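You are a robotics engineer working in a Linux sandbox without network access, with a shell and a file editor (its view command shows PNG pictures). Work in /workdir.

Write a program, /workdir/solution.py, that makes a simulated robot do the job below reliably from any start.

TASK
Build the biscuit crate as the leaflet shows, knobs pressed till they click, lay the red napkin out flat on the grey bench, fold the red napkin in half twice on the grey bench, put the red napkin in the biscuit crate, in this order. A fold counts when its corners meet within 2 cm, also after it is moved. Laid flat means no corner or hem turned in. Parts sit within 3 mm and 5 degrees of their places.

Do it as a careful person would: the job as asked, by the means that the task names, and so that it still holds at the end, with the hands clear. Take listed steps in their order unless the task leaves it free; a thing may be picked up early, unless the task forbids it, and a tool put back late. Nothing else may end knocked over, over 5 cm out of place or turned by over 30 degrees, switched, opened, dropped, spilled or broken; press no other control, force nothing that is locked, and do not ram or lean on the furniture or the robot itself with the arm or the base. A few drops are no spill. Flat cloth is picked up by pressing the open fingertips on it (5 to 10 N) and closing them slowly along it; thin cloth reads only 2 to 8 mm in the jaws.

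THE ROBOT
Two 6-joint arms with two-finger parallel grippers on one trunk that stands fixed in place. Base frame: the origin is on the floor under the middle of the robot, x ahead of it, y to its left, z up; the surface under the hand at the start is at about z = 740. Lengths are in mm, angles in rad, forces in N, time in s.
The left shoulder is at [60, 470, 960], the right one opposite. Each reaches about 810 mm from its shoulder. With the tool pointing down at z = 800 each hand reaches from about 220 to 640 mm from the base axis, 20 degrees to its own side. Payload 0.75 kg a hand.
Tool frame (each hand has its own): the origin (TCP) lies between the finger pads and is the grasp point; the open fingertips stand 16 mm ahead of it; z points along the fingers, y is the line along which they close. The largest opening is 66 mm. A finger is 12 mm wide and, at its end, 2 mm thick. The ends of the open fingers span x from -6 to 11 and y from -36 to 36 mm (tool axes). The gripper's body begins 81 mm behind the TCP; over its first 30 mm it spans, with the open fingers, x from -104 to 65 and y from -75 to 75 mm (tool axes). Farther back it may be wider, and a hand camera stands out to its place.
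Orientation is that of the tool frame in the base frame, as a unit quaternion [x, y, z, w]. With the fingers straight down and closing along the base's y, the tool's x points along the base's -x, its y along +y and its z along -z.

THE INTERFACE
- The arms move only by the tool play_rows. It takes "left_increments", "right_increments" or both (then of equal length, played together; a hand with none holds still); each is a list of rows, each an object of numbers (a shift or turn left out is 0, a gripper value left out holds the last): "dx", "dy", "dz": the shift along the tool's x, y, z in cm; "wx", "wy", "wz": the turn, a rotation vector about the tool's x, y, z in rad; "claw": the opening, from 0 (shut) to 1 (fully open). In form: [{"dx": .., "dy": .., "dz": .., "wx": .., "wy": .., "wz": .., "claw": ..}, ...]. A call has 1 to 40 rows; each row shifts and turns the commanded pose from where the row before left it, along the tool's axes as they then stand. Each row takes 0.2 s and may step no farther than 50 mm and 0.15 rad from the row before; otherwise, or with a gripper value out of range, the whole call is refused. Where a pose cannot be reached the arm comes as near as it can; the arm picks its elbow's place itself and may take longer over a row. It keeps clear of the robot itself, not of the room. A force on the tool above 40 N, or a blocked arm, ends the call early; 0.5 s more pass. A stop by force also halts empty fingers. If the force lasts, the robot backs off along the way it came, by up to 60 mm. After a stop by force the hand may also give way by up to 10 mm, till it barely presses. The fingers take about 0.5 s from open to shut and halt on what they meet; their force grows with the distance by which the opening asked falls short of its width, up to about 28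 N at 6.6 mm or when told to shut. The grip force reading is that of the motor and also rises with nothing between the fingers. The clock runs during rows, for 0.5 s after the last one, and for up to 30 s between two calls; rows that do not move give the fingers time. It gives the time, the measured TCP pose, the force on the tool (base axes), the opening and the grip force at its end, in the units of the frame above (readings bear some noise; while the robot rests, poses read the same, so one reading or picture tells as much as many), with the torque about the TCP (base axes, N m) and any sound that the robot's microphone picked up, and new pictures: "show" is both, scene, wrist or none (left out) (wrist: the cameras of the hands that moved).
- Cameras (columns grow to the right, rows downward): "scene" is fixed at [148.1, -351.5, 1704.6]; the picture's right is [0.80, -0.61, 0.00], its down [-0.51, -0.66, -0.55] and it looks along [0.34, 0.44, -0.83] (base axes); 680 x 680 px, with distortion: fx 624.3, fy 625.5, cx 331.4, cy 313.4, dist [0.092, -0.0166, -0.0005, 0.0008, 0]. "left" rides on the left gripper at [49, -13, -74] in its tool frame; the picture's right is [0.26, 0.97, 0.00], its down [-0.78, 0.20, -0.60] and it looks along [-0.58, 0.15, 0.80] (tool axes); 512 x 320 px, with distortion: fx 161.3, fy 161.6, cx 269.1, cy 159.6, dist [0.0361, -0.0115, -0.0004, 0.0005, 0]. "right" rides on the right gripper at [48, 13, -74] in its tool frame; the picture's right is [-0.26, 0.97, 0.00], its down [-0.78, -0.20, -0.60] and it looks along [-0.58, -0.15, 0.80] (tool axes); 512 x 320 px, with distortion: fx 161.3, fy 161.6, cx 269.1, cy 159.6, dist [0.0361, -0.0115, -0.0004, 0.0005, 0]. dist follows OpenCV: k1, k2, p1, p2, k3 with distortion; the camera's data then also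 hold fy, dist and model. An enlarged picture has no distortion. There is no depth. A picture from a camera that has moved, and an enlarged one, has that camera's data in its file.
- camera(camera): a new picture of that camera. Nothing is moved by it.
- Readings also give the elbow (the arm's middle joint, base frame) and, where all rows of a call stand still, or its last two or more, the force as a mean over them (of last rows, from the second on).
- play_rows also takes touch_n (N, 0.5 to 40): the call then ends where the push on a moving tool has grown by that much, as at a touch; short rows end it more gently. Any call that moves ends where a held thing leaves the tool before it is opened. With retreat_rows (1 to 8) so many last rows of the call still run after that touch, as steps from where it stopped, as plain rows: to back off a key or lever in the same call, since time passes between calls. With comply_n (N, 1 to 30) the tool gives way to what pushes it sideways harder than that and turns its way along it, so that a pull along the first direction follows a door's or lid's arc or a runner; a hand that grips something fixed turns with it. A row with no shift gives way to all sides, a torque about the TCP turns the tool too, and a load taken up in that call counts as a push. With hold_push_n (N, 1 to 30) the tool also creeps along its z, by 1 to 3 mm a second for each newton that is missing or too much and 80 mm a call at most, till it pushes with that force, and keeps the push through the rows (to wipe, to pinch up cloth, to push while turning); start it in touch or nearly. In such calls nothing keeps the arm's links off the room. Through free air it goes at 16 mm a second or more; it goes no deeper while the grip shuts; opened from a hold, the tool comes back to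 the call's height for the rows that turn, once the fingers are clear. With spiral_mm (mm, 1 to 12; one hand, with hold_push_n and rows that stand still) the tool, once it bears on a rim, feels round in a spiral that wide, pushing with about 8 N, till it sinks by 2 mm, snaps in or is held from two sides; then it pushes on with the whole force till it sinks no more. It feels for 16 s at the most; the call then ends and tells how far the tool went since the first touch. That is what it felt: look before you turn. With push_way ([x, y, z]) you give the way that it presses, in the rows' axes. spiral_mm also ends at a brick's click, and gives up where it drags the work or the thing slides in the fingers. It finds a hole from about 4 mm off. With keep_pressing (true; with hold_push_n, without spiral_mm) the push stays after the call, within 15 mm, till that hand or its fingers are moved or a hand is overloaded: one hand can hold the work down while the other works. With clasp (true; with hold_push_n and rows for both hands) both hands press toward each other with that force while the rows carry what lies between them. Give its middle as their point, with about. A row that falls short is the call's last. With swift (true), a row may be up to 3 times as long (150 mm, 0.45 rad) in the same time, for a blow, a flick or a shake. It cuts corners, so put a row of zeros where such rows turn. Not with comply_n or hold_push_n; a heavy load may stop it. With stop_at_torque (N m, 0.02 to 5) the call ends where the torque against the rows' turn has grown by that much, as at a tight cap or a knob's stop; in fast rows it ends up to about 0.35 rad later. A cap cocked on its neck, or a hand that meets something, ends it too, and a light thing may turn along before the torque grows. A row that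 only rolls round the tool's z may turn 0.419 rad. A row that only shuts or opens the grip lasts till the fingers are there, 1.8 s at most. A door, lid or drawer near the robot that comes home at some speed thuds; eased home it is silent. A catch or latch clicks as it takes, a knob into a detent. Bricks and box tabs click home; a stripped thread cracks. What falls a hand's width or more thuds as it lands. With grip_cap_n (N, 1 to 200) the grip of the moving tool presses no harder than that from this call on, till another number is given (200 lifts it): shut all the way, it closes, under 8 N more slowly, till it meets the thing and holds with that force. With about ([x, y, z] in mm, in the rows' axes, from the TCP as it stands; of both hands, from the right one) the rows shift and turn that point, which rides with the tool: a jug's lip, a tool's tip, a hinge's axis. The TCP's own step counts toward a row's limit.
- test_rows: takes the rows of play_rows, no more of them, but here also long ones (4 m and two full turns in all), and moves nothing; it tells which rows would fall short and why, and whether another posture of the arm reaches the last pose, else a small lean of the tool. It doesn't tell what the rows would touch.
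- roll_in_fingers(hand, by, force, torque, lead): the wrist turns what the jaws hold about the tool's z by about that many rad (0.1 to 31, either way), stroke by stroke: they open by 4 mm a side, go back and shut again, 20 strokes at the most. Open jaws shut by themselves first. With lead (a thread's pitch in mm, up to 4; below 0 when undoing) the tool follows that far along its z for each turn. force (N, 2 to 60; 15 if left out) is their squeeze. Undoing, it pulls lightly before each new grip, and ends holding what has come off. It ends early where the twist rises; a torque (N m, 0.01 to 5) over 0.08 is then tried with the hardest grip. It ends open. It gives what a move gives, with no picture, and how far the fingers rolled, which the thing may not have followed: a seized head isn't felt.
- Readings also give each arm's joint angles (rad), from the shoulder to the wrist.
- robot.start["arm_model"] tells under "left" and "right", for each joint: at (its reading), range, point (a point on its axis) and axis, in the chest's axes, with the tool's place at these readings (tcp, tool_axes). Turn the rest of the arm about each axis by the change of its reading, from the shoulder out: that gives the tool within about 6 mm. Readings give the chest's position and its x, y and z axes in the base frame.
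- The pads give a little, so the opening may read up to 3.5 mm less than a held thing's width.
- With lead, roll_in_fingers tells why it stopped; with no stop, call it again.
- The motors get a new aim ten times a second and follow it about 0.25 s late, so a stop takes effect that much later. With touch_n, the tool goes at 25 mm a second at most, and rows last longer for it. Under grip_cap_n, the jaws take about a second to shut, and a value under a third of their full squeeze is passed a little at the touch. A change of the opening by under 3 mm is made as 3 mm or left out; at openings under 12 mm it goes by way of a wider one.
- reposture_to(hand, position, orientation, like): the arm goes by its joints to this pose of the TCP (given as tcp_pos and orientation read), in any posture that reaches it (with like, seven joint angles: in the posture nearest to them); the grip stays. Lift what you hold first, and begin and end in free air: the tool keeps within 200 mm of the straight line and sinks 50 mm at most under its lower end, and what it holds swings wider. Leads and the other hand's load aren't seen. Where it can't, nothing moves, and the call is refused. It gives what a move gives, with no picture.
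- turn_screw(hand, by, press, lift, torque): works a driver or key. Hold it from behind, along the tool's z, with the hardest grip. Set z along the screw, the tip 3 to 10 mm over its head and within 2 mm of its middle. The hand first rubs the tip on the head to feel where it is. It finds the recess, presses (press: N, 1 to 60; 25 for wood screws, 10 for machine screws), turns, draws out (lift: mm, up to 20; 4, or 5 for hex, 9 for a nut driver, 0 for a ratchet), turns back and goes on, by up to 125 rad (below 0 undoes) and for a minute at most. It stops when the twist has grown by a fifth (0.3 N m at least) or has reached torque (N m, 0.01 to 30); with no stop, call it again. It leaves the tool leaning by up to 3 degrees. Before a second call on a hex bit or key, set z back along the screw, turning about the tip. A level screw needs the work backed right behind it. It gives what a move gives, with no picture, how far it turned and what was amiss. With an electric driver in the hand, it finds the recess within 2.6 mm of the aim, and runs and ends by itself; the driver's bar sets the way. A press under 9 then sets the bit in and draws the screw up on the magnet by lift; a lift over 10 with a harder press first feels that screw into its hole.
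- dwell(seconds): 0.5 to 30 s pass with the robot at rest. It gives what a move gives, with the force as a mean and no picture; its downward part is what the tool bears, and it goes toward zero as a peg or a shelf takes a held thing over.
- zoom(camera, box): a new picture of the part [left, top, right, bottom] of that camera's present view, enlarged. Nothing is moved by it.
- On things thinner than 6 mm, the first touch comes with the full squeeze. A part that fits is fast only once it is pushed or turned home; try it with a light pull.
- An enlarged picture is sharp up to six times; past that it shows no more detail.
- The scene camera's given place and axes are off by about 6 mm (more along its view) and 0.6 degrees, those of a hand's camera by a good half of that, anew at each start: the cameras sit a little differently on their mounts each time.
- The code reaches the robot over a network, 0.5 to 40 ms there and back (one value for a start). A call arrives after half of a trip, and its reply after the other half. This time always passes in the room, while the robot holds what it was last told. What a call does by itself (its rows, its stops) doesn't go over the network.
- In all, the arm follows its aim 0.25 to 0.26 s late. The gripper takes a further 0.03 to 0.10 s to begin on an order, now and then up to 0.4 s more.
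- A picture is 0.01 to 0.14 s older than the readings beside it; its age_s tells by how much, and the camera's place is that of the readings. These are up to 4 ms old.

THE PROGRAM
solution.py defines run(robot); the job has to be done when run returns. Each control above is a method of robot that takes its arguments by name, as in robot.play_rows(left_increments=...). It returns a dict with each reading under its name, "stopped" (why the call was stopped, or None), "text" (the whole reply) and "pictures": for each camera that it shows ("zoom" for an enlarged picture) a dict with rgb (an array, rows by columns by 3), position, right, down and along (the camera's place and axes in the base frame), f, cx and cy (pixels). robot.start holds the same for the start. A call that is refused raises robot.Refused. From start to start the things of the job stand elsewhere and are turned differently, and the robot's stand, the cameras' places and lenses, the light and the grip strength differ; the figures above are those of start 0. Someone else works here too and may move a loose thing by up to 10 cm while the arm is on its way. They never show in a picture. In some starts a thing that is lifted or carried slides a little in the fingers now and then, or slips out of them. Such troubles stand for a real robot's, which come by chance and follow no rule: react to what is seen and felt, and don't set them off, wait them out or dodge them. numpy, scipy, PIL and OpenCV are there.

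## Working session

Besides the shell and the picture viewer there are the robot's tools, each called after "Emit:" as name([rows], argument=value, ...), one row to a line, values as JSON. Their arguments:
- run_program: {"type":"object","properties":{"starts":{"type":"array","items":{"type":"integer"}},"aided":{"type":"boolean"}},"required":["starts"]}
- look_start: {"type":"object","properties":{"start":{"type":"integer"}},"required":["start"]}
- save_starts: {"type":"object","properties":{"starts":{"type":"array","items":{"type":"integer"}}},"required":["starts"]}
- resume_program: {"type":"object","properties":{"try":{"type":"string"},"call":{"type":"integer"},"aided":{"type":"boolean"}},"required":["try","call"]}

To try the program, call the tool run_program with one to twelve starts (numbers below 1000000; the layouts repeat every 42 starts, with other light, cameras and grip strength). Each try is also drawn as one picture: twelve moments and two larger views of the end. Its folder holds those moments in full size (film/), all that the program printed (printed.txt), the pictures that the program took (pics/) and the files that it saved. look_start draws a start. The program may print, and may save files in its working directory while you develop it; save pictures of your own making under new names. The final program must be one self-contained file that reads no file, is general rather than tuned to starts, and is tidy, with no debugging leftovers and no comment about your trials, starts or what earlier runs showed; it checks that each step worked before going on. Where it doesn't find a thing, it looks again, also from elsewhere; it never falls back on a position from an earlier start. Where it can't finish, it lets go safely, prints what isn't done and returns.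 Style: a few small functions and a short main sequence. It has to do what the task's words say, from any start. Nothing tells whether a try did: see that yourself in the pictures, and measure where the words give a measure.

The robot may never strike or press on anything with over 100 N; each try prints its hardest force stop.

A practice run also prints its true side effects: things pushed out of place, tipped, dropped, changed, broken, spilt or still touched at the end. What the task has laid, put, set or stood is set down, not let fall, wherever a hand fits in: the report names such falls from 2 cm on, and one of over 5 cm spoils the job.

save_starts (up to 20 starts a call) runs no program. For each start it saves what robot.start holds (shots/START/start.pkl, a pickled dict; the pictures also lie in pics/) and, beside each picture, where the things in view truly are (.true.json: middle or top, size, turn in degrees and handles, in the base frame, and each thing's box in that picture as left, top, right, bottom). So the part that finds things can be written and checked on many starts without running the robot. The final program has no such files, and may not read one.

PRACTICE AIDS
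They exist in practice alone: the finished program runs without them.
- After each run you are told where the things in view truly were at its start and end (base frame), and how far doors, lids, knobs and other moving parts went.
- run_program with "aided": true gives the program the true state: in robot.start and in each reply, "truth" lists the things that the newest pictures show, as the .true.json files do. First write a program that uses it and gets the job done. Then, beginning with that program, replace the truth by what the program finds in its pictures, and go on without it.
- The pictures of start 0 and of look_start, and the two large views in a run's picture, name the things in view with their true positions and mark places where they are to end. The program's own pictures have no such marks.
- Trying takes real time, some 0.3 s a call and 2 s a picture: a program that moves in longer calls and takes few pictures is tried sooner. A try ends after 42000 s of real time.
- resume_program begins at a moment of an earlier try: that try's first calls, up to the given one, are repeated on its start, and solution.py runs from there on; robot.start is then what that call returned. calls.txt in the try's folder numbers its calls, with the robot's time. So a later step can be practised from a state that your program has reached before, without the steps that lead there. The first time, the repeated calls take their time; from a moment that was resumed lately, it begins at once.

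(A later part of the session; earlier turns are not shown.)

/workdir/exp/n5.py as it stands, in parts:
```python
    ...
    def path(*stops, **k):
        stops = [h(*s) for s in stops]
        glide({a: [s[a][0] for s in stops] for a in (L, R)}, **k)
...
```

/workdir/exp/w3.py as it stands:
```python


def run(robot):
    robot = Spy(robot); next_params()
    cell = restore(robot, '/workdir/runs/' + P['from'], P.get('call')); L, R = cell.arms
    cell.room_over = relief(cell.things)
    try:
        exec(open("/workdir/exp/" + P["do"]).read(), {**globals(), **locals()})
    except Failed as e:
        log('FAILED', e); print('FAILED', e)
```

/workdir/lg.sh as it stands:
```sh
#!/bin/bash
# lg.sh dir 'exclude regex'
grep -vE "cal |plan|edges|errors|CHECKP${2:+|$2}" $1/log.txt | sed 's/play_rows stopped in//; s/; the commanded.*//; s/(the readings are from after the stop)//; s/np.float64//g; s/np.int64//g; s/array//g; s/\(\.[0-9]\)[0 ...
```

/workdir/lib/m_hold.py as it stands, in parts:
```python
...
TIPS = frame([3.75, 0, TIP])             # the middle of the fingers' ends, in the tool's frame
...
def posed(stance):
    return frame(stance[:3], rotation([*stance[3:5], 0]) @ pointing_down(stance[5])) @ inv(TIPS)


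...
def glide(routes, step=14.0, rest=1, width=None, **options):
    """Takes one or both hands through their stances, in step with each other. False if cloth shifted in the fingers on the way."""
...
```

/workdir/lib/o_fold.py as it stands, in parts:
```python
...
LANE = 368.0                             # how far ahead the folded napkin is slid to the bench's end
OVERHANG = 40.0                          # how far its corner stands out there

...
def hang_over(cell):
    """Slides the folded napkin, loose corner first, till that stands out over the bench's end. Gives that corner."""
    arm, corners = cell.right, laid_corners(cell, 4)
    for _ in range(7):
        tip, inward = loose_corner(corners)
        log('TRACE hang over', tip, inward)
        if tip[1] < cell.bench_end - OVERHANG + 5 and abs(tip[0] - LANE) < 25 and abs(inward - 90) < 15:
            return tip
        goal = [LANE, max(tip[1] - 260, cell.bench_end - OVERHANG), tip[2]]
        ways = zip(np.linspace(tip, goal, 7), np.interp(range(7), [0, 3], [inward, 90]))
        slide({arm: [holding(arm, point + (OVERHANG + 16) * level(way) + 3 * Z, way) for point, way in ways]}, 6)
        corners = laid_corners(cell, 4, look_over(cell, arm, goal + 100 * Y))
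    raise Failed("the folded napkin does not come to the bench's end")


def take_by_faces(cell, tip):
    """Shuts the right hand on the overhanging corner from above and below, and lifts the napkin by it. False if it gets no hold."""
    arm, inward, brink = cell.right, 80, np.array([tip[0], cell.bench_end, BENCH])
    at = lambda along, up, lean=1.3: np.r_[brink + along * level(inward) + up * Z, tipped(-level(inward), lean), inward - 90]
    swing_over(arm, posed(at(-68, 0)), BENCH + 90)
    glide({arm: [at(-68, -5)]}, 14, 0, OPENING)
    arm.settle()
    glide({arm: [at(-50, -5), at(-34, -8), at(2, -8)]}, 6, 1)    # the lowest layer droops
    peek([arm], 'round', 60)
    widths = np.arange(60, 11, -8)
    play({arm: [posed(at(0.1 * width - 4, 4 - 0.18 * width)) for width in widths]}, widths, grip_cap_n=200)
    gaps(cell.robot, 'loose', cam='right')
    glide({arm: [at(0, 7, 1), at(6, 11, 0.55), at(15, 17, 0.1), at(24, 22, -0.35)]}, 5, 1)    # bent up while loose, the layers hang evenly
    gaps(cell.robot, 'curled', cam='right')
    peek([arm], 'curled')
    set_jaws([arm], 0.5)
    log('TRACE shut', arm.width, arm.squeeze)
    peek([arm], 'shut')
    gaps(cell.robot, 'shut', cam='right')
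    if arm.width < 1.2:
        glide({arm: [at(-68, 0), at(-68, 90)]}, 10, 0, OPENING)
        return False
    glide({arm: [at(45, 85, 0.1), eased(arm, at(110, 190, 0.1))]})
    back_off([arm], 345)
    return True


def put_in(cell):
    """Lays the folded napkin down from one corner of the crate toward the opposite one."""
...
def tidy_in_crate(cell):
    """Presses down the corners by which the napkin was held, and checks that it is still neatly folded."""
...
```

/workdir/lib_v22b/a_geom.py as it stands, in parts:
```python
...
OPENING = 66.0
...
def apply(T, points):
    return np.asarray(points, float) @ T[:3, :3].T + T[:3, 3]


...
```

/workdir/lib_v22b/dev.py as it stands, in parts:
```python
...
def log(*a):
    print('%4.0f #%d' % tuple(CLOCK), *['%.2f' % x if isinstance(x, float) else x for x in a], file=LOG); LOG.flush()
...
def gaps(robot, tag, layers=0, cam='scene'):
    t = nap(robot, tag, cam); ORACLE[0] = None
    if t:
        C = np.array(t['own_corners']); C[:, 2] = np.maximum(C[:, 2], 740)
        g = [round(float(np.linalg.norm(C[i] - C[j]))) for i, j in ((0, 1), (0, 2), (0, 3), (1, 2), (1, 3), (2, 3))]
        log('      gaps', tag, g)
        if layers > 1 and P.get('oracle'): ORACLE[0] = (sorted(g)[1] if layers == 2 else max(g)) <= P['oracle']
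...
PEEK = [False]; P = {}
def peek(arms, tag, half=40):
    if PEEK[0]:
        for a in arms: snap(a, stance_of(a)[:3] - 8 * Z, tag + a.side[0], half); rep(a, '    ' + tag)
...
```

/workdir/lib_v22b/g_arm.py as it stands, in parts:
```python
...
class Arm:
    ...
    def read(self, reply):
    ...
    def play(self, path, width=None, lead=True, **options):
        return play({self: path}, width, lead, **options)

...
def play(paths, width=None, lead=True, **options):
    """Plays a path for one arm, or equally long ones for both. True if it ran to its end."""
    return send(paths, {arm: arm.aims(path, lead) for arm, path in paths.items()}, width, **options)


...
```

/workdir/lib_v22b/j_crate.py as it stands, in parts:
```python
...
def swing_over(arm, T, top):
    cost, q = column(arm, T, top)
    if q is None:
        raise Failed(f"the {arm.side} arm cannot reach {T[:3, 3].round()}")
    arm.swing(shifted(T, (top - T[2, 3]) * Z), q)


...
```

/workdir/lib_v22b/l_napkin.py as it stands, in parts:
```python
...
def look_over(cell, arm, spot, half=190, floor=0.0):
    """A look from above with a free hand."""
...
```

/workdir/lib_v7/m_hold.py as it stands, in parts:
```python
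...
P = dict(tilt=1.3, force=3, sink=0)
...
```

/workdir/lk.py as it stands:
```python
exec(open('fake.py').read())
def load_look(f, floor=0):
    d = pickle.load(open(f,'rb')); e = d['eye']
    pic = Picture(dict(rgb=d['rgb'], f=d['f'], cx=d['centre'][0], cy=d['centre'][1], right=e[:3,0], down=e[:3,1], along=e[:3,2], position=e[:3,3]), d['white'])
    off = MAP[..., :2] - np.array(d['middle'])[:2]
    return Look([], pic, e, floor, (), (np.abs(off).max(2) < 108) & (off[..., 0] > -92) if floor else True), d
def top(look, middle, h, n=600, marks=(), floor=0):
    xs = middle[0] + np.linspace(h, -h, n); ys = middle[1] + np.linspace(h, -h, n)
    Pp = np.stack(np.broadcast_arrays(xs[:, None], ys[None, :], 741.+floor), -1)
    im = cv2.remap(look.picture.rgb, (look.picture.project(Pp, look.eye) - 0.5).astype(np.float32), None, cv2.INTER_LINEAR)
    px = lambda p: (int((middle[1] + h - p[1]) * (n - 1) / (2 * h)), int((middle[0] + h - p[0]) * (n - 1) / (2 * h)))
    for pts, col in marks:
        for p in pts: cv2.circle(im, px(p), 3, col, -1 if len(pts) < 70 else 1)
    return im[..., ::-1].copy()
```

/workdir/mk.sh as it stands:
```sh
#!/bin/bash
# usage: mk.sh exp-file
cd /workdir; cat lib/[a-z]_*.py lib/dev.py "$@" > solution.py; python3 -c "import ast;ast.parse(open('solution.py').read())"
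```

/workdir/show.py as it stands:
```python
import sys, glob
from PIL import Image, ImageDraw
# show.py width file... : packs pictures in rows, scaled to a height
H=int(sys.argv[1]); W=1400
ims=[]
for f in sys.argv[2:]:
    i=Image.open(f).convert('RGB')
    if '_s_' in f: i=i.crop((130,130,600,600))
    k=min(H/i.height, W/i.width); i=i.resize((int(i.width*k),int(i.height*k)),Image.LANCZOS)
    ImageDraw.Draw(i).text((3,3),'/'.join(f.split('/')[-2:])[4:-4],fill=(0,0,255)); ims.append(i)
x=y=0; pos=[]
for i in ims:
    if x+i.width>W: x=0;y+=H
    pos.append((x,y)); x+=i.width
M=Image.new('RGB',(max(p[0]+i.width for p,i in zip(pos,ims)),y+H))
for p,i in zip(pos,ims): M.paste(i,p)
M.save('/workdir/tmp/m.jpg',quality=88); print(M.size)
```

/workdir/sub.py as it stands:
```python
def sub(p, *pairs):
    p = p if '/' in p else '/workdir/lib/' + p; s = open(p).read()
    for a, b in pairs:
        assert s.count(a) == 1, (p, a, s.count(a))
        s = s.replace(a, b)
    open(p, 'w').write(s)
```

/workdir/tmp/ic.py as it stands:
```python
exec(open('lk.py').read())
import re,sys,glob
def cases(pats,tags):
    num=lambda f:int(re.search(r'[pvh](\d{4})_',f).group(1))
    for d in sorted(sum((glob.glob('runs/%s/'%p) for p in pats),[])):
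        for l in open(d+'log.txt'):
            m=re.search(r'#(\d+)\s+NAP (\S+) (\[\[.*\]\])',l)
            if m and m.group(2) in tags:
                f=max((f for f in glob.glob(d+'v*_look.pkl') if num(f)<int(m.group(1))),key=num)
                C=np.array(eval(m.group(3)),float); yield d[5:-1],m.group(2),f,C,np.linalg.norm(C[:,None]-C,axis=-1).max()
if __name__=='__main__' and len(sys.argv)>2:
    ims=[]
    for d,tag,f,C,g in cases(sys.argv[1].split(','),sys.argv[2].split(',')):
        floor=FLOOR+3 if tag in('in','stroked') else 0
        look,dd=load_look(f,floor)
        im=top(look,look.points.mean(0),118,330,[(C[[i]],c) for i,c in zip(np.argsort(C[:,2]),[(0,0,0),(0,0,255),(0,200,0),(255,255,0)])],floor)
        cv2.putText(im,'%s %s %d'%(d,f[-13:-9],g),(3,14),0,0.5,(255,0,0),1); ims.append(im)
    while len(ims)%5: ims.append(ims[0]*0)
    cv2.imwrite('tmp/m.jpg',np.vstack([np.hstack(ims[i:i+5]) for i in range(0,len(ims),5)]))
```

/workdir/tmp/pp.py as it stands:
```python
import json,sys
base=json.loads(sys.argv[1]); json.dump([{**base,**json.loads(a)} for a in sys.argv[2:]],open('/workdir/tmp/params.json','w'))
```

```bash
cd /workdir && ls runs/168_start124/*.pkl | grep -v look; sed -n '1144,1150p' runs/168_start124/calls.txt; cat > tmp/e.py <<'E'
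import sys; sys.path.insert(0,'/workdir')
from sub import sub
sub('o_fold.py',
('''    widths = np.arange(60, 11, -8)
    play({arm: [posed(at(0.1 * width - 4, 4 - 0.18 * width)) for width in widths]}, widths, grip_cap_n=200)
''','''    under = lambda along, up, width=OPENING: at(along + 0.134 * width, up + 0.482 * width)
    for leg in P['sweep']:
        glide({arm: [under(*stop) for stop in leg]}, P.get('step', 3), 0)
        gaps(cell.robot, 'swept', cam='right'); log('   lower', apply(arm.pose @ TIPS, [[0, arm.width / 2, 0], [0, -arm.width / 2, 0]]).ravel() - np.r_[brink, brink], 'want', leg[-1], arm.force) #D
        peek([arm], 'swept', 50)
    widths = np.arange(60, 11, -8)
    play({arm: [posed(under(*stop, width)) for stop, width in zip(np.linspace(leg[-1], P.get('end', (-5, -2)), 7), widths)]}, widths, grip_cap_n=200)
'''))
E
python3 tmp/e.py; cat > exp/d_x.py <<'E'
PEEK[0] = True
import sys
G = run.__globals__; G['OVERHANG'] = P.get('over', 40)
_lc = G['laid_corners']
G['laid_corners'] = lambda cell, layers, look=None: _lc(cell, layers, look or look_over(cell, cell.right, (370, -270)))
if P.get('all'):
    G['move_crate'] = G['find_bench_end'] = lambda *a: None
    put_in(cell); tidy_in_crate(cell); log('STOWED')
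else:
    take_by_faces(cell, hang_over(cell)); gaps(cell.robot, 'hang')
E
python3 tmp/pp.py '{"from":"168_start124/ahead1129.pkl","call":1148,"do":"d_x.py"}' '{"over":42,"sweep":[[[-4,-30],[-6,-24]],[[-13,-19],[-19,-12]],[[-21,-3],[-19,2]],[[-8,2]]]}'; ./mk.sh exp/w3.py
```

```text
runs/168_start124/ahead1129.pkl
runs/168_start124/ahead1706.pkl
runs/168_start124/built686.pkl
runs/168_start124/flat1553.pkl
runs/168_start124/flat951.pkl
runs/168_start124/once1583.pkl
runs/168_start124/once979.pkl
runs/168_start124/over1180.pkl
runs/168_start124/over1761.pkl
runs/168_start124/room705.pkl
runs/168_start124/twice1111.pkl
runs/168_start124/twice1688.pkl
runs/168_start124/walls411.pkl
1144 1641.5 s play_rows
1145 1642.8 s reposture_to
1146 1643.9 s play_rows
1147 1643.9 s zoom
1148 1644.0 s camera
1149 1645.3 s reposture_to
1150 1647.3 s play_rows
```

Emit:
resume_program(try="168_start124", call=1148, aided=true)

```text
start 124: the program ran to its end; ended at 1700 s after 46 calls; force stops 1, the hardest at 48 N; side effects: napkin is still touched; picture: runs/169_start124/film.png
truly, at the start (base frame, mm): crate base middle [426.0, 28.0, 779.0], turned -82.0 degrees; green fir side middle [484.0, 417.0, 773.0], turned 0.0 degrees; red star side middle [484.0, 382.0, 773.0], turned 0.0 degrees; cream arched side middle [484.0, 347.0, 784.0], turned 0.0 degrees; green fir side middle [484.0, 312.0, 773.0], turned 0.0 degrees; handle rail middle [485.0, 498.0, 781.0], turned 0.0 degrees; handle rail middle [485.0, 455.0, 781.0], turned 0.0 degrees; red corner knob middle [277.0, 485.0, 751.0], turned -171.0 degrees; red corner knob middle [266.0, 348.0, 750.0], turned 45.0 degrees; red corner knob middle [319.0, 376.0, 762.0], turned -90.0 degrees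; red corner knob middle [328.0, 238.0, 750.0], turned 64.0 degrees; red napkin middle [410.0, -219.0, 757.0], its own corners [[370.0, -245.0, 741.0], [328.0, -189.0, 744.0], [424.0, -93.0, 757.0], [524.0, -291.0, 741.0]], 34% lying open; grey bench top [645.0, 30.0, 740.0], turned 90.0 degrees; biscuit crate top [426.0, 28.0, 749.0], turned -82.0 degrees; crate parts board middle [459.0, 402.0, 750.0], turned -90.0 degrees
truly, at the end (base frame, mm): crate base middle [642.0, -365.0, 779.0], turned -91.0 degrees; green fir side middle [641.0, -480.0, 775.0], turned 179.0 degrees; red star side middle [527.0, -364.0, 775.0], turned -91.0 degrees; cream arched side middle [757.0, -366.0, 786.0], turned 89.0 degrees; green fir side middle [643.0, -250.0, 775.0], turned -1.0 degrees; handle rail middle [641.0, -481.0, 822.0], turned 179.0 degrees; handle rail middle [644.0, -249.0, 822.0], turned -1.0 degrees; red corner knob middle [756.0, -481.0, 823.0], turned 110.0 degrees; red corner knob middle [528.0, -249.0, 823.0], turned -137.0 degrees; red corner knob middle [526.0, -479.0, 823.0], turned 162.0 degrees; red corner knob middle [758.0, -251.0, 823.0], turned -91.0 degrees; red napkin middle [388.0, -472.0, 1013.0], its own corners [[400.0, -476.0, 1123.0], [400.0, -478.0, 1124.0], [402.0, -481.0, 1123.0], [400.0, -481.0, 1117.0]], 9% lying open; grey bench top [645.0, 30.0, 740.0], turned 90.0 degrees; biscuit crate top [642.0, -365.0, 749.0], turned -91.0 degrees; crate parts board middle [459.0, 402.0, 750.0], turned -90.0 degrees
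```

```bash
cd /workdir; ./lg.sh runs/169_start124 'zzz' | cut -c1-200; python3 show.py 300 runs/169_start124/p*.jpg
```

```text
   0 #0 PARAMS {'from': '168_start124/ahead1129.pkl', 'call': 1148, 'do': 'd_x.py', 'over': 42, 'sweep': [[[-4, -30], [-6, -24]], [[-13, -19], [-19, -12]], [[-2
1645 #1149    TRUTH crate parts board [459. 402. 750.]
1645 #1149    TRUTH crate base [ 642. -365.  779.]
1645 #1149    TRUTH green fir side [ 641. -480.  775.]
1645 #1149    TRUTH green fir side [ 643. -250.  775.]
1645 #1149    TRUTH red star side [ 527. -364.  775.]
1645 #1149    TRUTH cream arched side [ 757. -366.  786.]
1647 #1153    NAP laid4 [[374, -362, 746], [376, -366, 745], [376, -371, 744], [375, -369, 741]] 0.27 755.00
1647 #1153       gaps laid4 [5, 9, 9, 5, 5, 4]
1647 #1153 NEAT 4 regular 19 whole 16
1647 #1153    excess [ 6.7  9.8 10.7 15.2]
1647 #1153 TRACE hang over [ 369.3 -371.5  741. ] 89.63
1650 #1155    TRUTH ribbon spool [ 585. -470.  471.]
1669 #1165    NAP laid4 [[376, -612, 739], [378, -614, 732], [378, -618, 729], [376, -600, 714]] 0.27 755.00
1669 #1165       gaps laid4 [3, 6, 12, 4, 14, 18]
1669 #1165 NEAT 4 regular 18 whole 16
1669 #1165    excess [ 6.3  8.3  8.8 12.3]
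1669 #1165 TRACE hang over [ 370.8 -624.2  741. ] 89.14
1669 #1165    raised right 0.00 10.00
1678 #1171     round r p [ 372.9 -596.7  735.4] err [ 0.8 -1.3 -0.8] [-0.4 -0.   0.2] F [ 6.4 -7.  -8.8] w 66.00
1680 #1173    NAP swept [[376, -612, 739], [378, -614, 733], [378, -619, 729], [376, -600, 719]] 0.27 755.00
1680 #1173       gaps swept [3, 7, 12, 5, 14, 19]
1680 #1173    lower [  2.1  11.3  39.1  -1.   -6.1 -24.5] want [-6, -24] [ 4.1 -3.3 -7.8]
1680 #1174     swept r p [ 372.4 -594.7  751.6] err [ 0.1 -0.2 -0.5] [-0.   0.1  0.3] F [ 4.1 -3.3 -7.8] w 66.00
1682 #1176    NAP swept [[376, -612, 745], [377, -616, 743], [378, -621, 742], [374, -613, 732]] 0.27 755.00
1682 #1176       gaps swept [5, 10, 5, 5, 5, 9]
1682 #1176    lower [ -0.6  -1.2  51.9  -3.4 -18.8 -11.6] want [-19, -12] [-1.7  2.6 -5.7]
1682 #1177     swept r p [ 369.9 -607.3  764.5] err [-0.1  0.   0.4] [-0.2 -0.1  0.5] F [-1.7  2.6 -5.7] w 66.00
1684 #1179    NAP swept [[375, -611, 750], [377, -616, 750], [378, -620, 749], [376, -617, 747]] 0.27 755.00
1684 #1179       gaps swept [5, 10, 7, 4, 3, 4]
1684 #1179    lower [ -0.2  -1.8  66.9  -3.1 -19.3   3.3] want [-19, 2] [ 6.1 -7.5 -8.5]
1684 #1180     swept r p [ 370.2 -607.8  779.4] err [ 0.2 -0.5  1.3] [-0.1 -0.1  0.1] F [ 6.1 -7.5 -8.5] w 66.00
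1685 #1182    NAP swept [[375, -611, 752], [377, -615, 752], [378, -619, 752], [376, -617, 748]] 0.27 755.00
1685 #1182       gaps swept [4, 9, 7, 4, 5, 5]
1685 #1182    lower [ 1.5  7.9 66.2 -1.6 -9.9  2.7] want [-8, 2] [ 5.6 -7.1 -8.3]
1685 #1183     swept r p [ 371.8 -598.3  778.9] err [-0.1 -1.8  0.8] [-0.4  0.1  0.2] F [ 5.6 -7.1 -8.3] w 66.00
1687 #1185    NAP loose [[375, -612, 748], [377, -616, 748], [378, -620, 748], [376, -617, 745]] 0.27 755.00
1687 #1185       gaps loose [4, 9, 6, 4, 3, 5]
1692 #1187    NAP curled [[385, -538, 793], [388, -548, 800], [391, -551, 801], [389, -554, 796]] 0.24 801.00
1692 #1187       gaps curled [13, 16, 17, 4, 7, 6]
1692 #1188     curled r p [ 380.7 -553.5  777.8] err [ 1.2 -0.4  0.7] [ 0.1 -0.2 -0.3] F [-8.4 -0.6  1.9] w 12.50
1694 #1189 TRACE shut 3.00 25.20
1694 #1190     shut r p [ 381.1 -553.   778.4] err [1.6 0.2 1.4] [-0.1 -0.1 -0.1] F [-7.3  0.3  2.7] w 3.00
1694 #1191    NAP shut [[389, -544, 798], [390, -544, 799], [392, -547, 800], [390, -549, 795]] 0.24 800.00
1694 #1191       gaps shut [1, 5, 6, 4, 6, 6]
1700 #1194    NAP hang [[400, -476, 1123], [400, -478, 1124], [402, -481, 1123], [400, -481, 1117]] 0.09 1124.00
1700 #1194       gaps hang [2, 5, 8, 4, 8, 6]
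(960, 1200)
```

View /workdir/tmp/m.jpg

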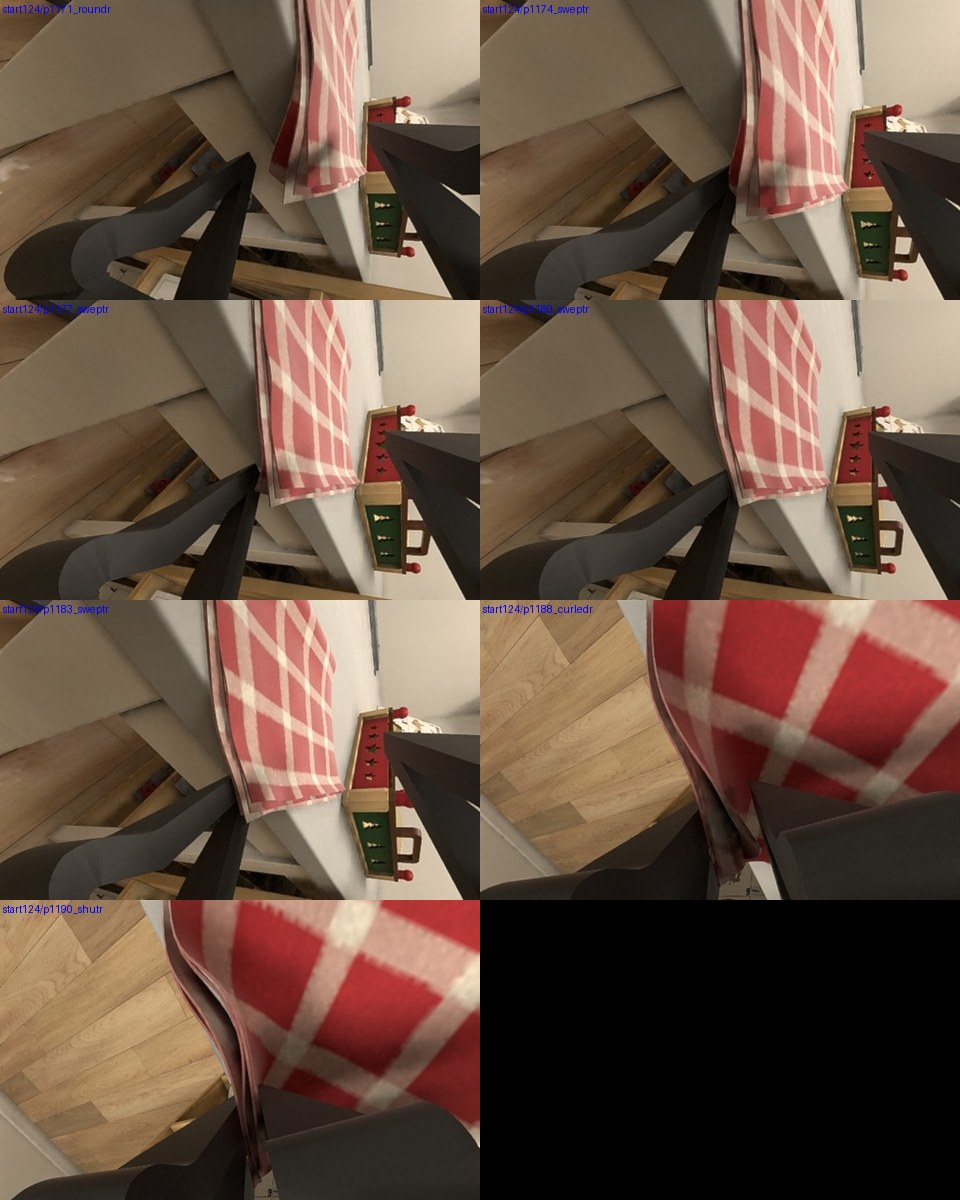

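```bash
cd /workdir && python3 tmp/pp.py '{"from":"168_start124/ahead1129.pkl","call":1148,"do":"d_x.py"}' '{"all":1,"over":44,"sweep":[[[-4,-30],[-5,-17]],[[-13,-12],[-20,-6],[-21,2]],[[-8,2]]],"end":[-6,-2]}'; ./mk.sh exp/w3.py
```

```text
(no output)
```

Emit:
resume_program(try="168_start124", call=1148, aided=true)

```text
start 124: the program ran to its end; ended at 1773 s after 87 calls; force stops 0; side effects: none; picture: runs/170_start124/film.png
truly, at the start (base frame, mm): crate base middle [426.0, 28.0, 779.0], turned -82.0 degrees; green fir side middle [484.0, 417.0, 773.0], turned 0.0 degrees; red star side middle [484.0, 382.0, 773.0], turned 0.0 degrees; cream arched side middle [484.0, 347.0, 784.0], turned 0.0 degrees; green fir side middle [484.0, 312.0, 773.0], turned 0.0 degrees; handle rail middle [485.0, 498.0, 781.0], turned 0.0 degrees; handle rail middle [485.0, 455.0, 781.0], turned 0.0 degrees; red corner knob middle [277.0, 485.0, 751.0], turned -171.0 degrees; red corner knob middle [266.0, 348.0, 750.0], turned 45.0 degrees; red corner knob middle [319.0, 376.0, 762.0], turned -90.0 degrees; red corner knob middle [328.0, 238.0, 750.0], turned 64.0 degrees; red napkin middle [410.0, -219.0, 757.0], its own corners [[370.0, -245.0, 741.0], [328.0, -189.0, 744.0], [424.0, -93.0, 757.0], [524.0, -291.0, 741.0]], 34% lying open; grey bench top [645.0, 30.0, 740.0], turned 90.0 degrees; biscuit crate top [426.0, 28.0, 749.0], turned -82.0 degrees; crate parts board middle [459.0, 402.0, 750.0], turned -90.0 degrees
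truly, at the end (base frame, mm): crate base middle [642.0, -365.0, 779.0], turned -91.0 degrees; green fir side middle [641.0, -480.0, 775.0], turned 179.0 degrees; red star side middle [527.0, -364.0, 775.0], turned -91.0 degrees; cream arched side middle [757.0, -366.0, 786.0], turned 89.0 degrees; green fir side middle [643.0, -250.0, 775.0], turned -1.0 degrees; handle rail middle [641.0, -481.0, 822.0], turned 179.0 degrees; handle rail middle [644.0, -249.0, 822.0], turned -1.0 degrees; red corner knob middle [756.0, -481.0, 823.0], turned 110.0 degrees; red corner knob middle [528.0, -249.0, 823.0], turned -137.0 degrees; red corner knob middle [526.0, -479.0, 823.0], turned 162.0 degrees; red corner knob middle [758.0, -251.0, 823.0], turned -91.0 degrees; red napkin middle [654.0, -377.0, 753.0], its own corners [[726.0, -457.0, 755.0], [729.0, -457.0, 755.0], [732.0, -454.0, 755.0], [732.0, -452.0, 751.0]], 27% lying open; biscuit crate top [642.0, -365.0, 749.0], turned -91.0 degrees; crate parts board middle [459.0, 402.0, 750.0], turned -90.0 degrees
```

```bash
cd /workdir; ./lg.sh runs/170_start124 'TRUTH' | cut -c1-200; python3 tmp/ic.py '170_*' in,stroked
```

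```text
   0 #0 PARAMS {'from': '168_start124/ahead1129.pkl', 'call': 1148, 'do': 'd_x.py', 'all': 1, 'over': 44, 'sweep': [[[-4, -30], [-5, -17]], [[-13, -12], [-20, -
1647 #1153    NAP laid4 [[374, -362, 746], [376, -366, 745], [376, -371, 744], [375, -369, 741]] 0.27 755.00
1647 #1153       gaps laid4 [5, 9, 9, 5, 5, 4]
1647 #1153 NEAT 4 regular 19 whole 16
1647 #1153    excess [ 5.8  6.9  9.4 11.4]
1647 #1153 TRACE hang over [ 370.1 -371.6  741. ] 89.18
1670 #1166    NAP laid4 [[375, -609, 745], [377, -611, 734], [378, -615, 731], [377, -602, 720]] 0.26 755.00
1670 #1166       gaps laid4 [6, 8, 9, 4, 9, 13]
1670 #1166 NEAT 4 regular 18 whole 16
1670 #1166    excess [ 5.3  7.3  7.8 13.3]
1670 #1166 TRACE hang over [ 367.8 -619.8  741. ] 89.29
1686 #1178    NAP laid4 [[373, -612, 739], [375, -613, 733], [376, -618, 729], [374, -599, 715]] 0.27 755.00
1686 #1178       gaps laid4 [2, 7, 13, 5, 14, 19]
1686 #1178 NEAT 4 regular 18 whole 16
1686 #1178    excess [ 6.3  7.3  7.8 12.3]
1686 #1178 TRACE hang over [ 366.3 -622.8  741. ] 89.29
1686 #1178    raised right 0.00 10.00
1696 #1184     round r p [ 369.2 -596.7  736. ] err [ 1.6 -1.3 -0.3] [-0.3 -0.  -0.2] F [ 5.9 -7.4 -8.9] w 65.80
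1698 #1186    NAP swept [[373, -612, 739], [375, -614, 734], [376, -618, 730], [374, -600, 727]] 0.27 755.00
1698 #1186       gaps swept [3, 7, 12, 4, 14, 18]
1698 #1186    lower [  4.2  11.7  46.2   1.2  -5.7 -17.1] want [-5, -17] [  5.5  -5.6 -10.1]
1698 #1187     swept r p [ 370.  -594.3  758.9] err [ 2.  -0.8 -0.2] [-0.1 -0.1 -0.1] F [  5.5  -5.6 -10.1] w 65.80
1701 #1189    NAP swept [[372, -612, 748], [375, -615, 747], [375, -620, 747], [373, -618, 745]] 0.27 755.00
1701 #1189       gaps swept [4, 9, 7, 5, 4, 3]
1701 #1189    lower [  0.7  -4.8  65.   -1.8 -22.2   1.6] want [-21, 2] [ 6.2 -5.6 -8.2]
1701 #1190     swept r p [ 366.7 -610.8  777.6] err [ 1.6 -1.5 -0.5] [ 0.  -0.4  0.2] F [ 6.2 -5.6 -8.2] w 65.80
1702 #1192    NAP swept [[372, -611, 751], [375, -614, 751], [376, -619, 751], [374, -617, 748]] 0.27 755.00
1702 #1192       gaps swept [4, 9, 7, 5, 4, 4]
1702 #1192    lower [ 3.   7.9 65.4 -0.1 -9.5  2. ] want [-8, 2] [ 6.  -7.1 -8.6]
1702 #1193     swept r p [ 368.8 -598.1  777.9] err [ 1.4 -1.6 -0.2] [0.  0.1 0.2] F [ 6.  -7.1 -8.6] w 65.80
1704 #1195    NAP loose [[372, -612, 749], [374, -615, 748], [375, -619, 748], [373, -616, 745]] 0.27 755.00
1704 #1195       gaps loose [4, 8, 6, 4, 3, 5]
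1710 #1197    NAP curled [[381, -539, 793], [384, -548, 799], [386, -551, 800], [385, -554, 796]] 0.24 800.00
1710 #1197       gaps curled [11, 15, 16, 4, 7, 5]
1710 #1198     curled r p [ 375.8 -553.3  779. ] err [ 0.8 -0.1  2. ] [ 0.   0.1 -0.3] F [-7.4 -1.1  3. ] w 12.20
1715 #1199 TRACE shut 3.50 3.10
1715 #1200     shut r p [ 377.  -553.4  778.8] err [ 2.  -0.3  1.7] [-0.2 -0.3 -0.4] F [-0.9 -0.4  2.1] w 3.50
1715 #1201    NAP shut [[382, -545, 797], [385, -545, 798], [388, -548, 799], [386, -550, 794]] 0.23 799.00
1715 #1201       gaps shut [3, 7, 7, 4, 6, 6]
1721 #1204    NAP hang [[393, -476, 1123], [395, -478, 1124], [398, -481, 1123], [397, -481, 1117]] 0.09 1124.00
1721 #1204       gaps hang [3, 7, 9, 4, 8, 6]
1724 #1206    best fit [0.83]
1724 #1206 crate 0 0.83 [-0.2 -1.   0. ]
1738 #1209    NAP laid [[670, -403, 793], [673, -400, 795], [677, -399, 797], [678, -400, 792]] 0.22 797.00
1738 #1209       gaps laid [5, 9, 9, 5, 6, 5]
1738 #1210     laid r p [ 674.8 -403.4  777.5] err [-1.3  1.4 -0.5] [0.2 0.2 0.2] F [4.4 1.5 4.6] w 4.00
1748 #1217    crate in look 0.65
1748 #1218    NAP in [[714, -441, 762], [718, -441, 756], [722, -439, 757], [722, -437, 751]] 0.24 774.00
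1748 #1218       gaps in [7, 10, 14, 5, 8, 6]
1748 #1218 NEAT 4 regular 15 whole 13
1748 #1218    excess [ 4.9  5.4 10.6 10.6]
1770 #1230    NAP patted [[726, -457, 755], [729, -457, 755], [732, -454, 755], [732, -452, 751]] 0.27 764.00
1770 #1230       gaps patted [3, 7, 9, 4, 7, 4]
1773 #1234    crate in look 0.73
1773 #1235    NAP stroked [[726, -457, 755], [729, -457, 755], [732, -454, 755], [732, -452, 751]] 0.27 764.00
1773 #1235       gaps stroked [3, 7, 9, 4, 7, 4]
1773 #1235    CORNER differs 0.12 reach [0.8 5.2]
1773 #1235 NEAT 4 regular 18 whole 16
1773 #1235    excess [1.8 2.8 7.4 8.4]
1773 #1235    CORNER differs 0.12 reach [0.8 5.2]
1773 #1235 STOWED
```

View /workdir/tmp/m.jpg

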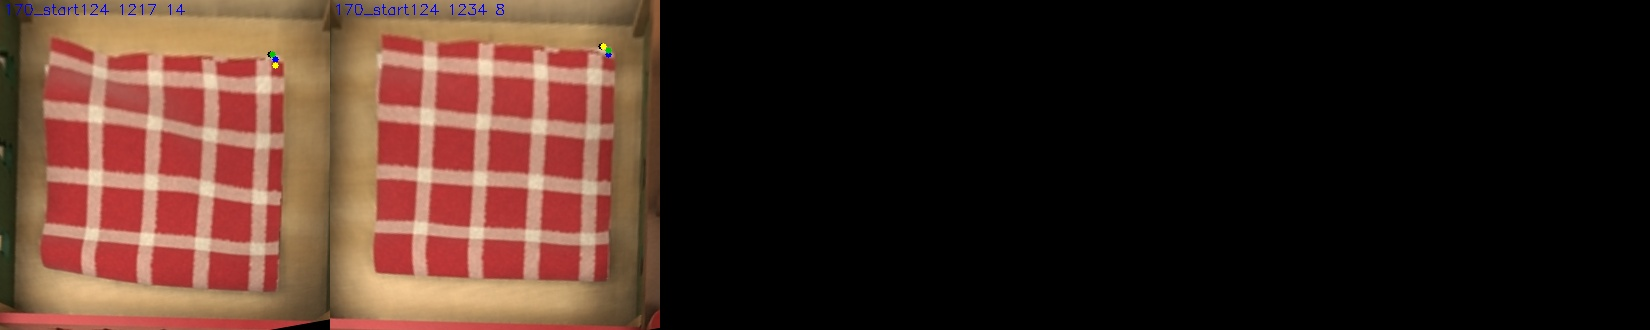

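```bash
cd /workdir && python3 - <<'E'
import re
s=open('lib/o_fold.py').read()
a=s.index("    glide({arm: [at(-50, -5), at(-34, -8), at(2, -8)]}"); b=s.index("    gaps(cell.robot, 'loose'")
s=s[:a]+'''    glide({arm: [at(-50, -5), at(-34, -8), at(2, -8)]}, 6, 1)
    peek([arm], 'round', 60)
    sweep = (-4, -30), (-5, -17), (-13, -12), (-20, -6), (-21, 2), (-8, 2)    # the lowest layer droops, and would be tucked under
    glide({arm: [under(*stop) for stop in sweep]}, 2.5, 1)
    widths = np.arange(60, 11, -8)
    play({arm: [posed(under(-5.5 - width / 24, width / 12 - 3, width)) for width in widths]}, widths, grip_cap_n=200)
'''+s[b:]
s=s.replace("""inward - 90]
    swing_over(arm, posed(at(-68, 0))""","""inward - 90]
    under = lambda along, up, width=OPENING: at(along + 0.134 * width, up + 0.482 * width)    # with the lower fingertip there
    swing_over(arm, posed(at(-68, 0))""")
s=s.replace("OVERHANG = 40.0","OVERHANG = 44.0").replace("OVERHANG + 5 and","OVERHANG + 7 and")
open('lib/o_fold.py','w').write(s)
E
sed -n '/^def take_by_faces/,/^def put_in/p' lib/o_fold.py; python3 tmp/vf.py - '158_*,165_*,166_*,168_*,170_*' stroked | cut -c1-150
```

```text
def take_by_faces(cell, tip):
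    """Shuts the right hand on the overhanging corner from above and below, and lifts the napkin by it. False if it gets no hold."""
    arm, inward, brink = cell.right, 80, np.array([tip[0], cell.bench_end, BENCH])
    at = lambda along, up, lean=1.3: np.r_[brink + along * level(inward) + up * Z, tipped(-level(inward), lean), inward - 90]
    under = lambda along, up, width=OPENING: at(along + 0.134 * width, up + 0.482 * width)    # with the lower fingertip there
    swing_over(arm, posed(at(-68, 0)), BENCH + 90)
    glide({arm: [at(-68, -5)]}, 14, 0, OPENING)
    arm.settle()
    glide({arm: [at(-50, -5), at(-34, -8), at(2, -8)]}, 6, 1)
    peek([arm], 'round', 60)
    sweep = (-4, -30), (-5, -17), (-13, -12), (-20, -6), (-21, 2), (-8, 2)    # the lowest layer droops, and would be tucked under
    glide({arm: [under(*stop) for stop in sweep]}, 2.5, 1)
    widths = np.arange(60, 11, -8)
    play({arm: [posed(under(-5.5 - width / 24, width / 12 - 3, width)) for width in widths]}, widths, grip_cap_n=200)
    gaps(cell.robot, 'loose', cam='right')
    glide({arm: [at(0, 7, 1), at(6, 11, 0.55), at(15, 17, 0.1), at(24, 22, -0.35)]}, 5, 1)    # bent up while loose, the layers hang evenly
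    gaps(cell.robot, 'curled', cam='right')
    peek([arm], 'curled')
    set_jaws([arm], 0.5)
    log('TRACE shut', arm.width, arm.squeeze)
    peek([arm], 'shut')
    gaps(cell.robot, 'shut', cam='right')
    if arm.width < 1.2:
        glide({arm: [at(-68, 0), at(-68, 90)]}, 10, 0, OPENING)
        return False
    glide({arm: [at(45, 85, 0.1), eased(arm, at(110, 190, 0.1))]})
    back_off([arm], 345)
    return True


def put_in(cell):
0 170_start124 st 1234  9  8 n 16 reg 18 bend [3. 5. 7. 7.] box [2. 3. 7. 8.] differs 0.11 ends [32. 32.] tw 0 reach [1. 5.]
1 165_start66 st 1033 12 10 n 16 reg 16 bend [3. 4. 4. 5.] box [-6.  5.  6.  8.] differs 0.14 ends [32. 25.] tw 0 reach [1. 2.]
2 165_start57 st 1463 13 13 n 16 reg 21 bend [ 6.  8.  8. 11.] box [ 7.  9.  9. 11.] differs 0.10 ends [32. 32.] tw 0 reach [5. 8.]
3 168_start124 st 1788 13  9 n 13 reg 14 bend [ 5.  6. 12. 15.] box [-7. -0.  6. 11.] differs 0.11 ends [32. 32.] tw 6 reach [2. 5.]
4 168_start119 st 1350 15 15 n 13 reg 10 bend [11. 11. 13. 15.] box [-29.   3.   3.  11.] differs 0.15 ends [25. 25.] tw 0 reach [2. 2.]
5 166_start96 st 1923 16 14 n 13 reg 13 bend [ 9. 10. 13. 14.] box [-19.   4.  10.  11.] differs 0.15 ends [32. 32.] tw 3 reach [1. 8.]
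6 165_start57 st 1081 16 11 n 16 reg 19 bend [5. 6. 7. 8.] box [ 3.  9. 12. 12.] differs 0.12 ends [32. 32.] tw 0 reach [1. 7.]
7 166_start86 st 1222 17 16 n 16 reg 16 bend [2. 3. 3. 3.] box [ 4.  6.  8. 10.] differs 0.14 ends [25. 25.] tw 3 reach [5. 3.]
8 166_start104 st 1345 17 12 n 16 reg 17 bend [2. 2. 3. 7.] box [ 3.  6.  9. 10.] differs 0.13 ends [32. 25.] tw 0 reach [10.  8.]
9 166_start85 st 1107 17 17 n 11 reg 9 bend [12. 13. 16. 19.] box [-4.  1.  9. 13.] differs 0.14 ends [25. 25.] tw 9 reach [-3.  2.]
10 168_start105 st 1359 18 17 n 17 reg 20 bend [6. 7. 7. 7.] box [1. 4. 4. 5.] differs 0.28 ends [25. 25.] tw 0 reach [  2. -13.]
11 165_start48 st 1677 19 15 n 16 reg 17 bend [3. 3. 4. 7.] box [5. 7. 8. 9.] differs 0.15 ends [32. 25.] tw 0 reach [4. 5.]
12 165_start50 st 1273 19 17 n 12 reg 9 bend [11. 15. 16. 16.] box [-6.  1.  3.  6.] differs 0.14 ends [25. 25.] tw 9 reach [-1.  2.]
13 158_start83 st 1189 20 19 n 10 reg 12 bend [ 6.  6.  8. 10.] box [-18.   2.   6.   9.] differs 0.12 ends [32. 32.] tw 3 reach [ 4. 29.]
14 166_start84 st 0977 20 19 n 16 reg 17 bend [5. 6. 6. 7.] box [-4.  6.  6.  9.] differs 0.30 ends [25. 25.] tw 6 reach [  1. -12.]
15 166_start100 st 1349 20 20 n 13 reg 13 bend [ 8.  8. 11. 15.] box [-33. -14.   8.  10.] differs 0.15 ends [32. 25.] tw 6 reach [ 2. 15.]
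16 168_start111 st 1609 20 19 n 15 reg 16 bend [11. 13. 15. 15.] box [-15.   7.   7.   8.] differs 0.12 ends [32. 32.] tw 9 reach [4. 8.]
17 165_start72 st 1120 20 19 n 14 reg 16 bend [ 3.  4.  5. 10.] box [1. 2. 7. 8.] differs 0.15 ends [25. 32.] tw 0 reach [36.  4.]
18 168_start124 st 1207 21 21 n 11 reg 11 bend [4. 6. 7. 9.] box [-25.  -5.   9.  12.] differs 0.12 ends [32. 32.] tw 6 reach [1. 1.]
19 165_start60 st 1026 22 21 n 12 reg 13 bend [ 8.  8.  9. 11.] box [-19.   0.   3.   4.] differs 0.13 ends [25. 25.] tw 0 reach [-3. 12.]
20 165_start64 st 1191 22 21 n 15 reg 15 bend [ 6.  9. 11. 12.] box [-21.   4.   6.   7.] differs 0.11 ends [32. 32.] tw 6 reach [2. 7.]
21 168_start105 st 0963 22 21 n 11 reg 11 bend [ 6.  7.  9. 12.] box [-42. -10.  -4.   9.] differs 0.13 ends [25. 25.] tw 9 reach [-1.  0.]
22 166_start96 st 1470 23 21 n 16 reg 17 bend [3. 3. 3. 6.] box [ 2.  6. 11. 19.] differs 0.13 ends [32. 25.] tw -3 reach [16.  5.]
23 158_start78 st 0990 24 22 n 14 reg 17 bend [ 8.  8.  9. 10.] box [2. 7. 8. 9.] differs 0.15 ends [25. 32.] tw 3 reach [15. 13.]
24 168_start122 st 1334 24 22 n 13 reg 16 bend [ 8.  8. 10. 14.] box [-22.   6.  10.  13.] differs 0.14 ends [32. 32.] tw 6 reach [ 2. 10.]
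25 165_start72 st 1572 26 18 n 15 reg 15 bend [3. 3. 4. 6.] box [-6. -6.  4.  7.] differs 0.23 ends [25. 25.] tw -12 reach [-4.  3.]
26 168_start112 st 1621 26 22 n 15 reg 15 bend [ 4.  5.  8. 10.] box [11. 13. 14. 19.] differs 0.17 ends [25. 32.] tw 3 reach [9. 7.]
27 168_start118 st 1583 26 23 n 16 reg 18 bend [3. 3. 4. 7.] box [1. 5. 8. 8.] differs 0.13 ends [32. 32.] tw -3 reach [-1.  4.]
28 168_start125 st 1077 29 29 n 15 reg 15 bend [7. 7. 8. 9.] box [-29.  -0.   1.  16.] differs 0.12 ends [25. 25.] tw 3 reach [9. 3.]
29 168_start118 st 1086 30 26 n 15 reg 15 bend [ 5.  6. 18. 20.] box [-4.  5.  7. 13.] differs 0.42 ends [32. 25.] tw -9 reach [ 11. -13.]
30 166_start85 st 1577 30 24 n 12 reg 8 bend [11. 14. 17. 21.] box [-32. -11.  -4.  -0.] differs 0.18 ends [25. 25.] tw 12 reach [-1.  6.]
31 166_start84 st 1673 30 29 n 14 reg 15 bend [ 7.  9. 10. 10.] box [-3.  1.  6.  8.] differs 0.13 ends [25. 32.] tw 0 reach [-1. 17.]
32 166_start91 st 1231 33 33 n 16 reg 18 bend [ 8.  9. 12. 17.] box [-9.  6.  7. 10.] differs 0.29 ends [25. 25.] tw -3 reach [ 20. -15.]
33 168_start109 st 1586 33 33 n 15 reg 15 bend [ 7.  9.  9. 14.] box [-12.  -6.   3.   3.] differs 0.15 ends [25. 32.] tw -3 reach [-1.  7.]
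34 158_start68 st 1109 37 35 n 15 reg 17 bend [4. 5. 6. 6.] box [-9.  2.  8.  9.] differs 0.14 ends [32. 25.] tw 0 reach [11. 11.]
35 168_start125 st 1650 44 36 n 14 reg 14 bend [ 7.  8. 12. 18.] box [-13.   6.  10.  13.] differs 0.21 ends [32. 25.] tw -3 reach [-1. 15.]
36 158_start56 st 1204 46 43 n 13 reg 14 bend [ 7. 10. 15. 16.] box [-14.   2.  18.  20.] differs 0.18 ends [32. 32.] tw -6 reach [17. 10.]
37 168_start107 st 1421 56 56 n 14 reg 16 bend [5. 6. 7. 7.] box [-6. -0.  6. 10.] differs 0.24 ends [25. 25.] tw 9 reach [-13.  36.]
38 158_start71 st 1224 228 228 n 13 reg 12 bend [12. 13. 13. 19.] box [-20.  -2.  10.  31.] differs 0.13 ends [25. 32.] tw 0 reach [11.  5.]
```

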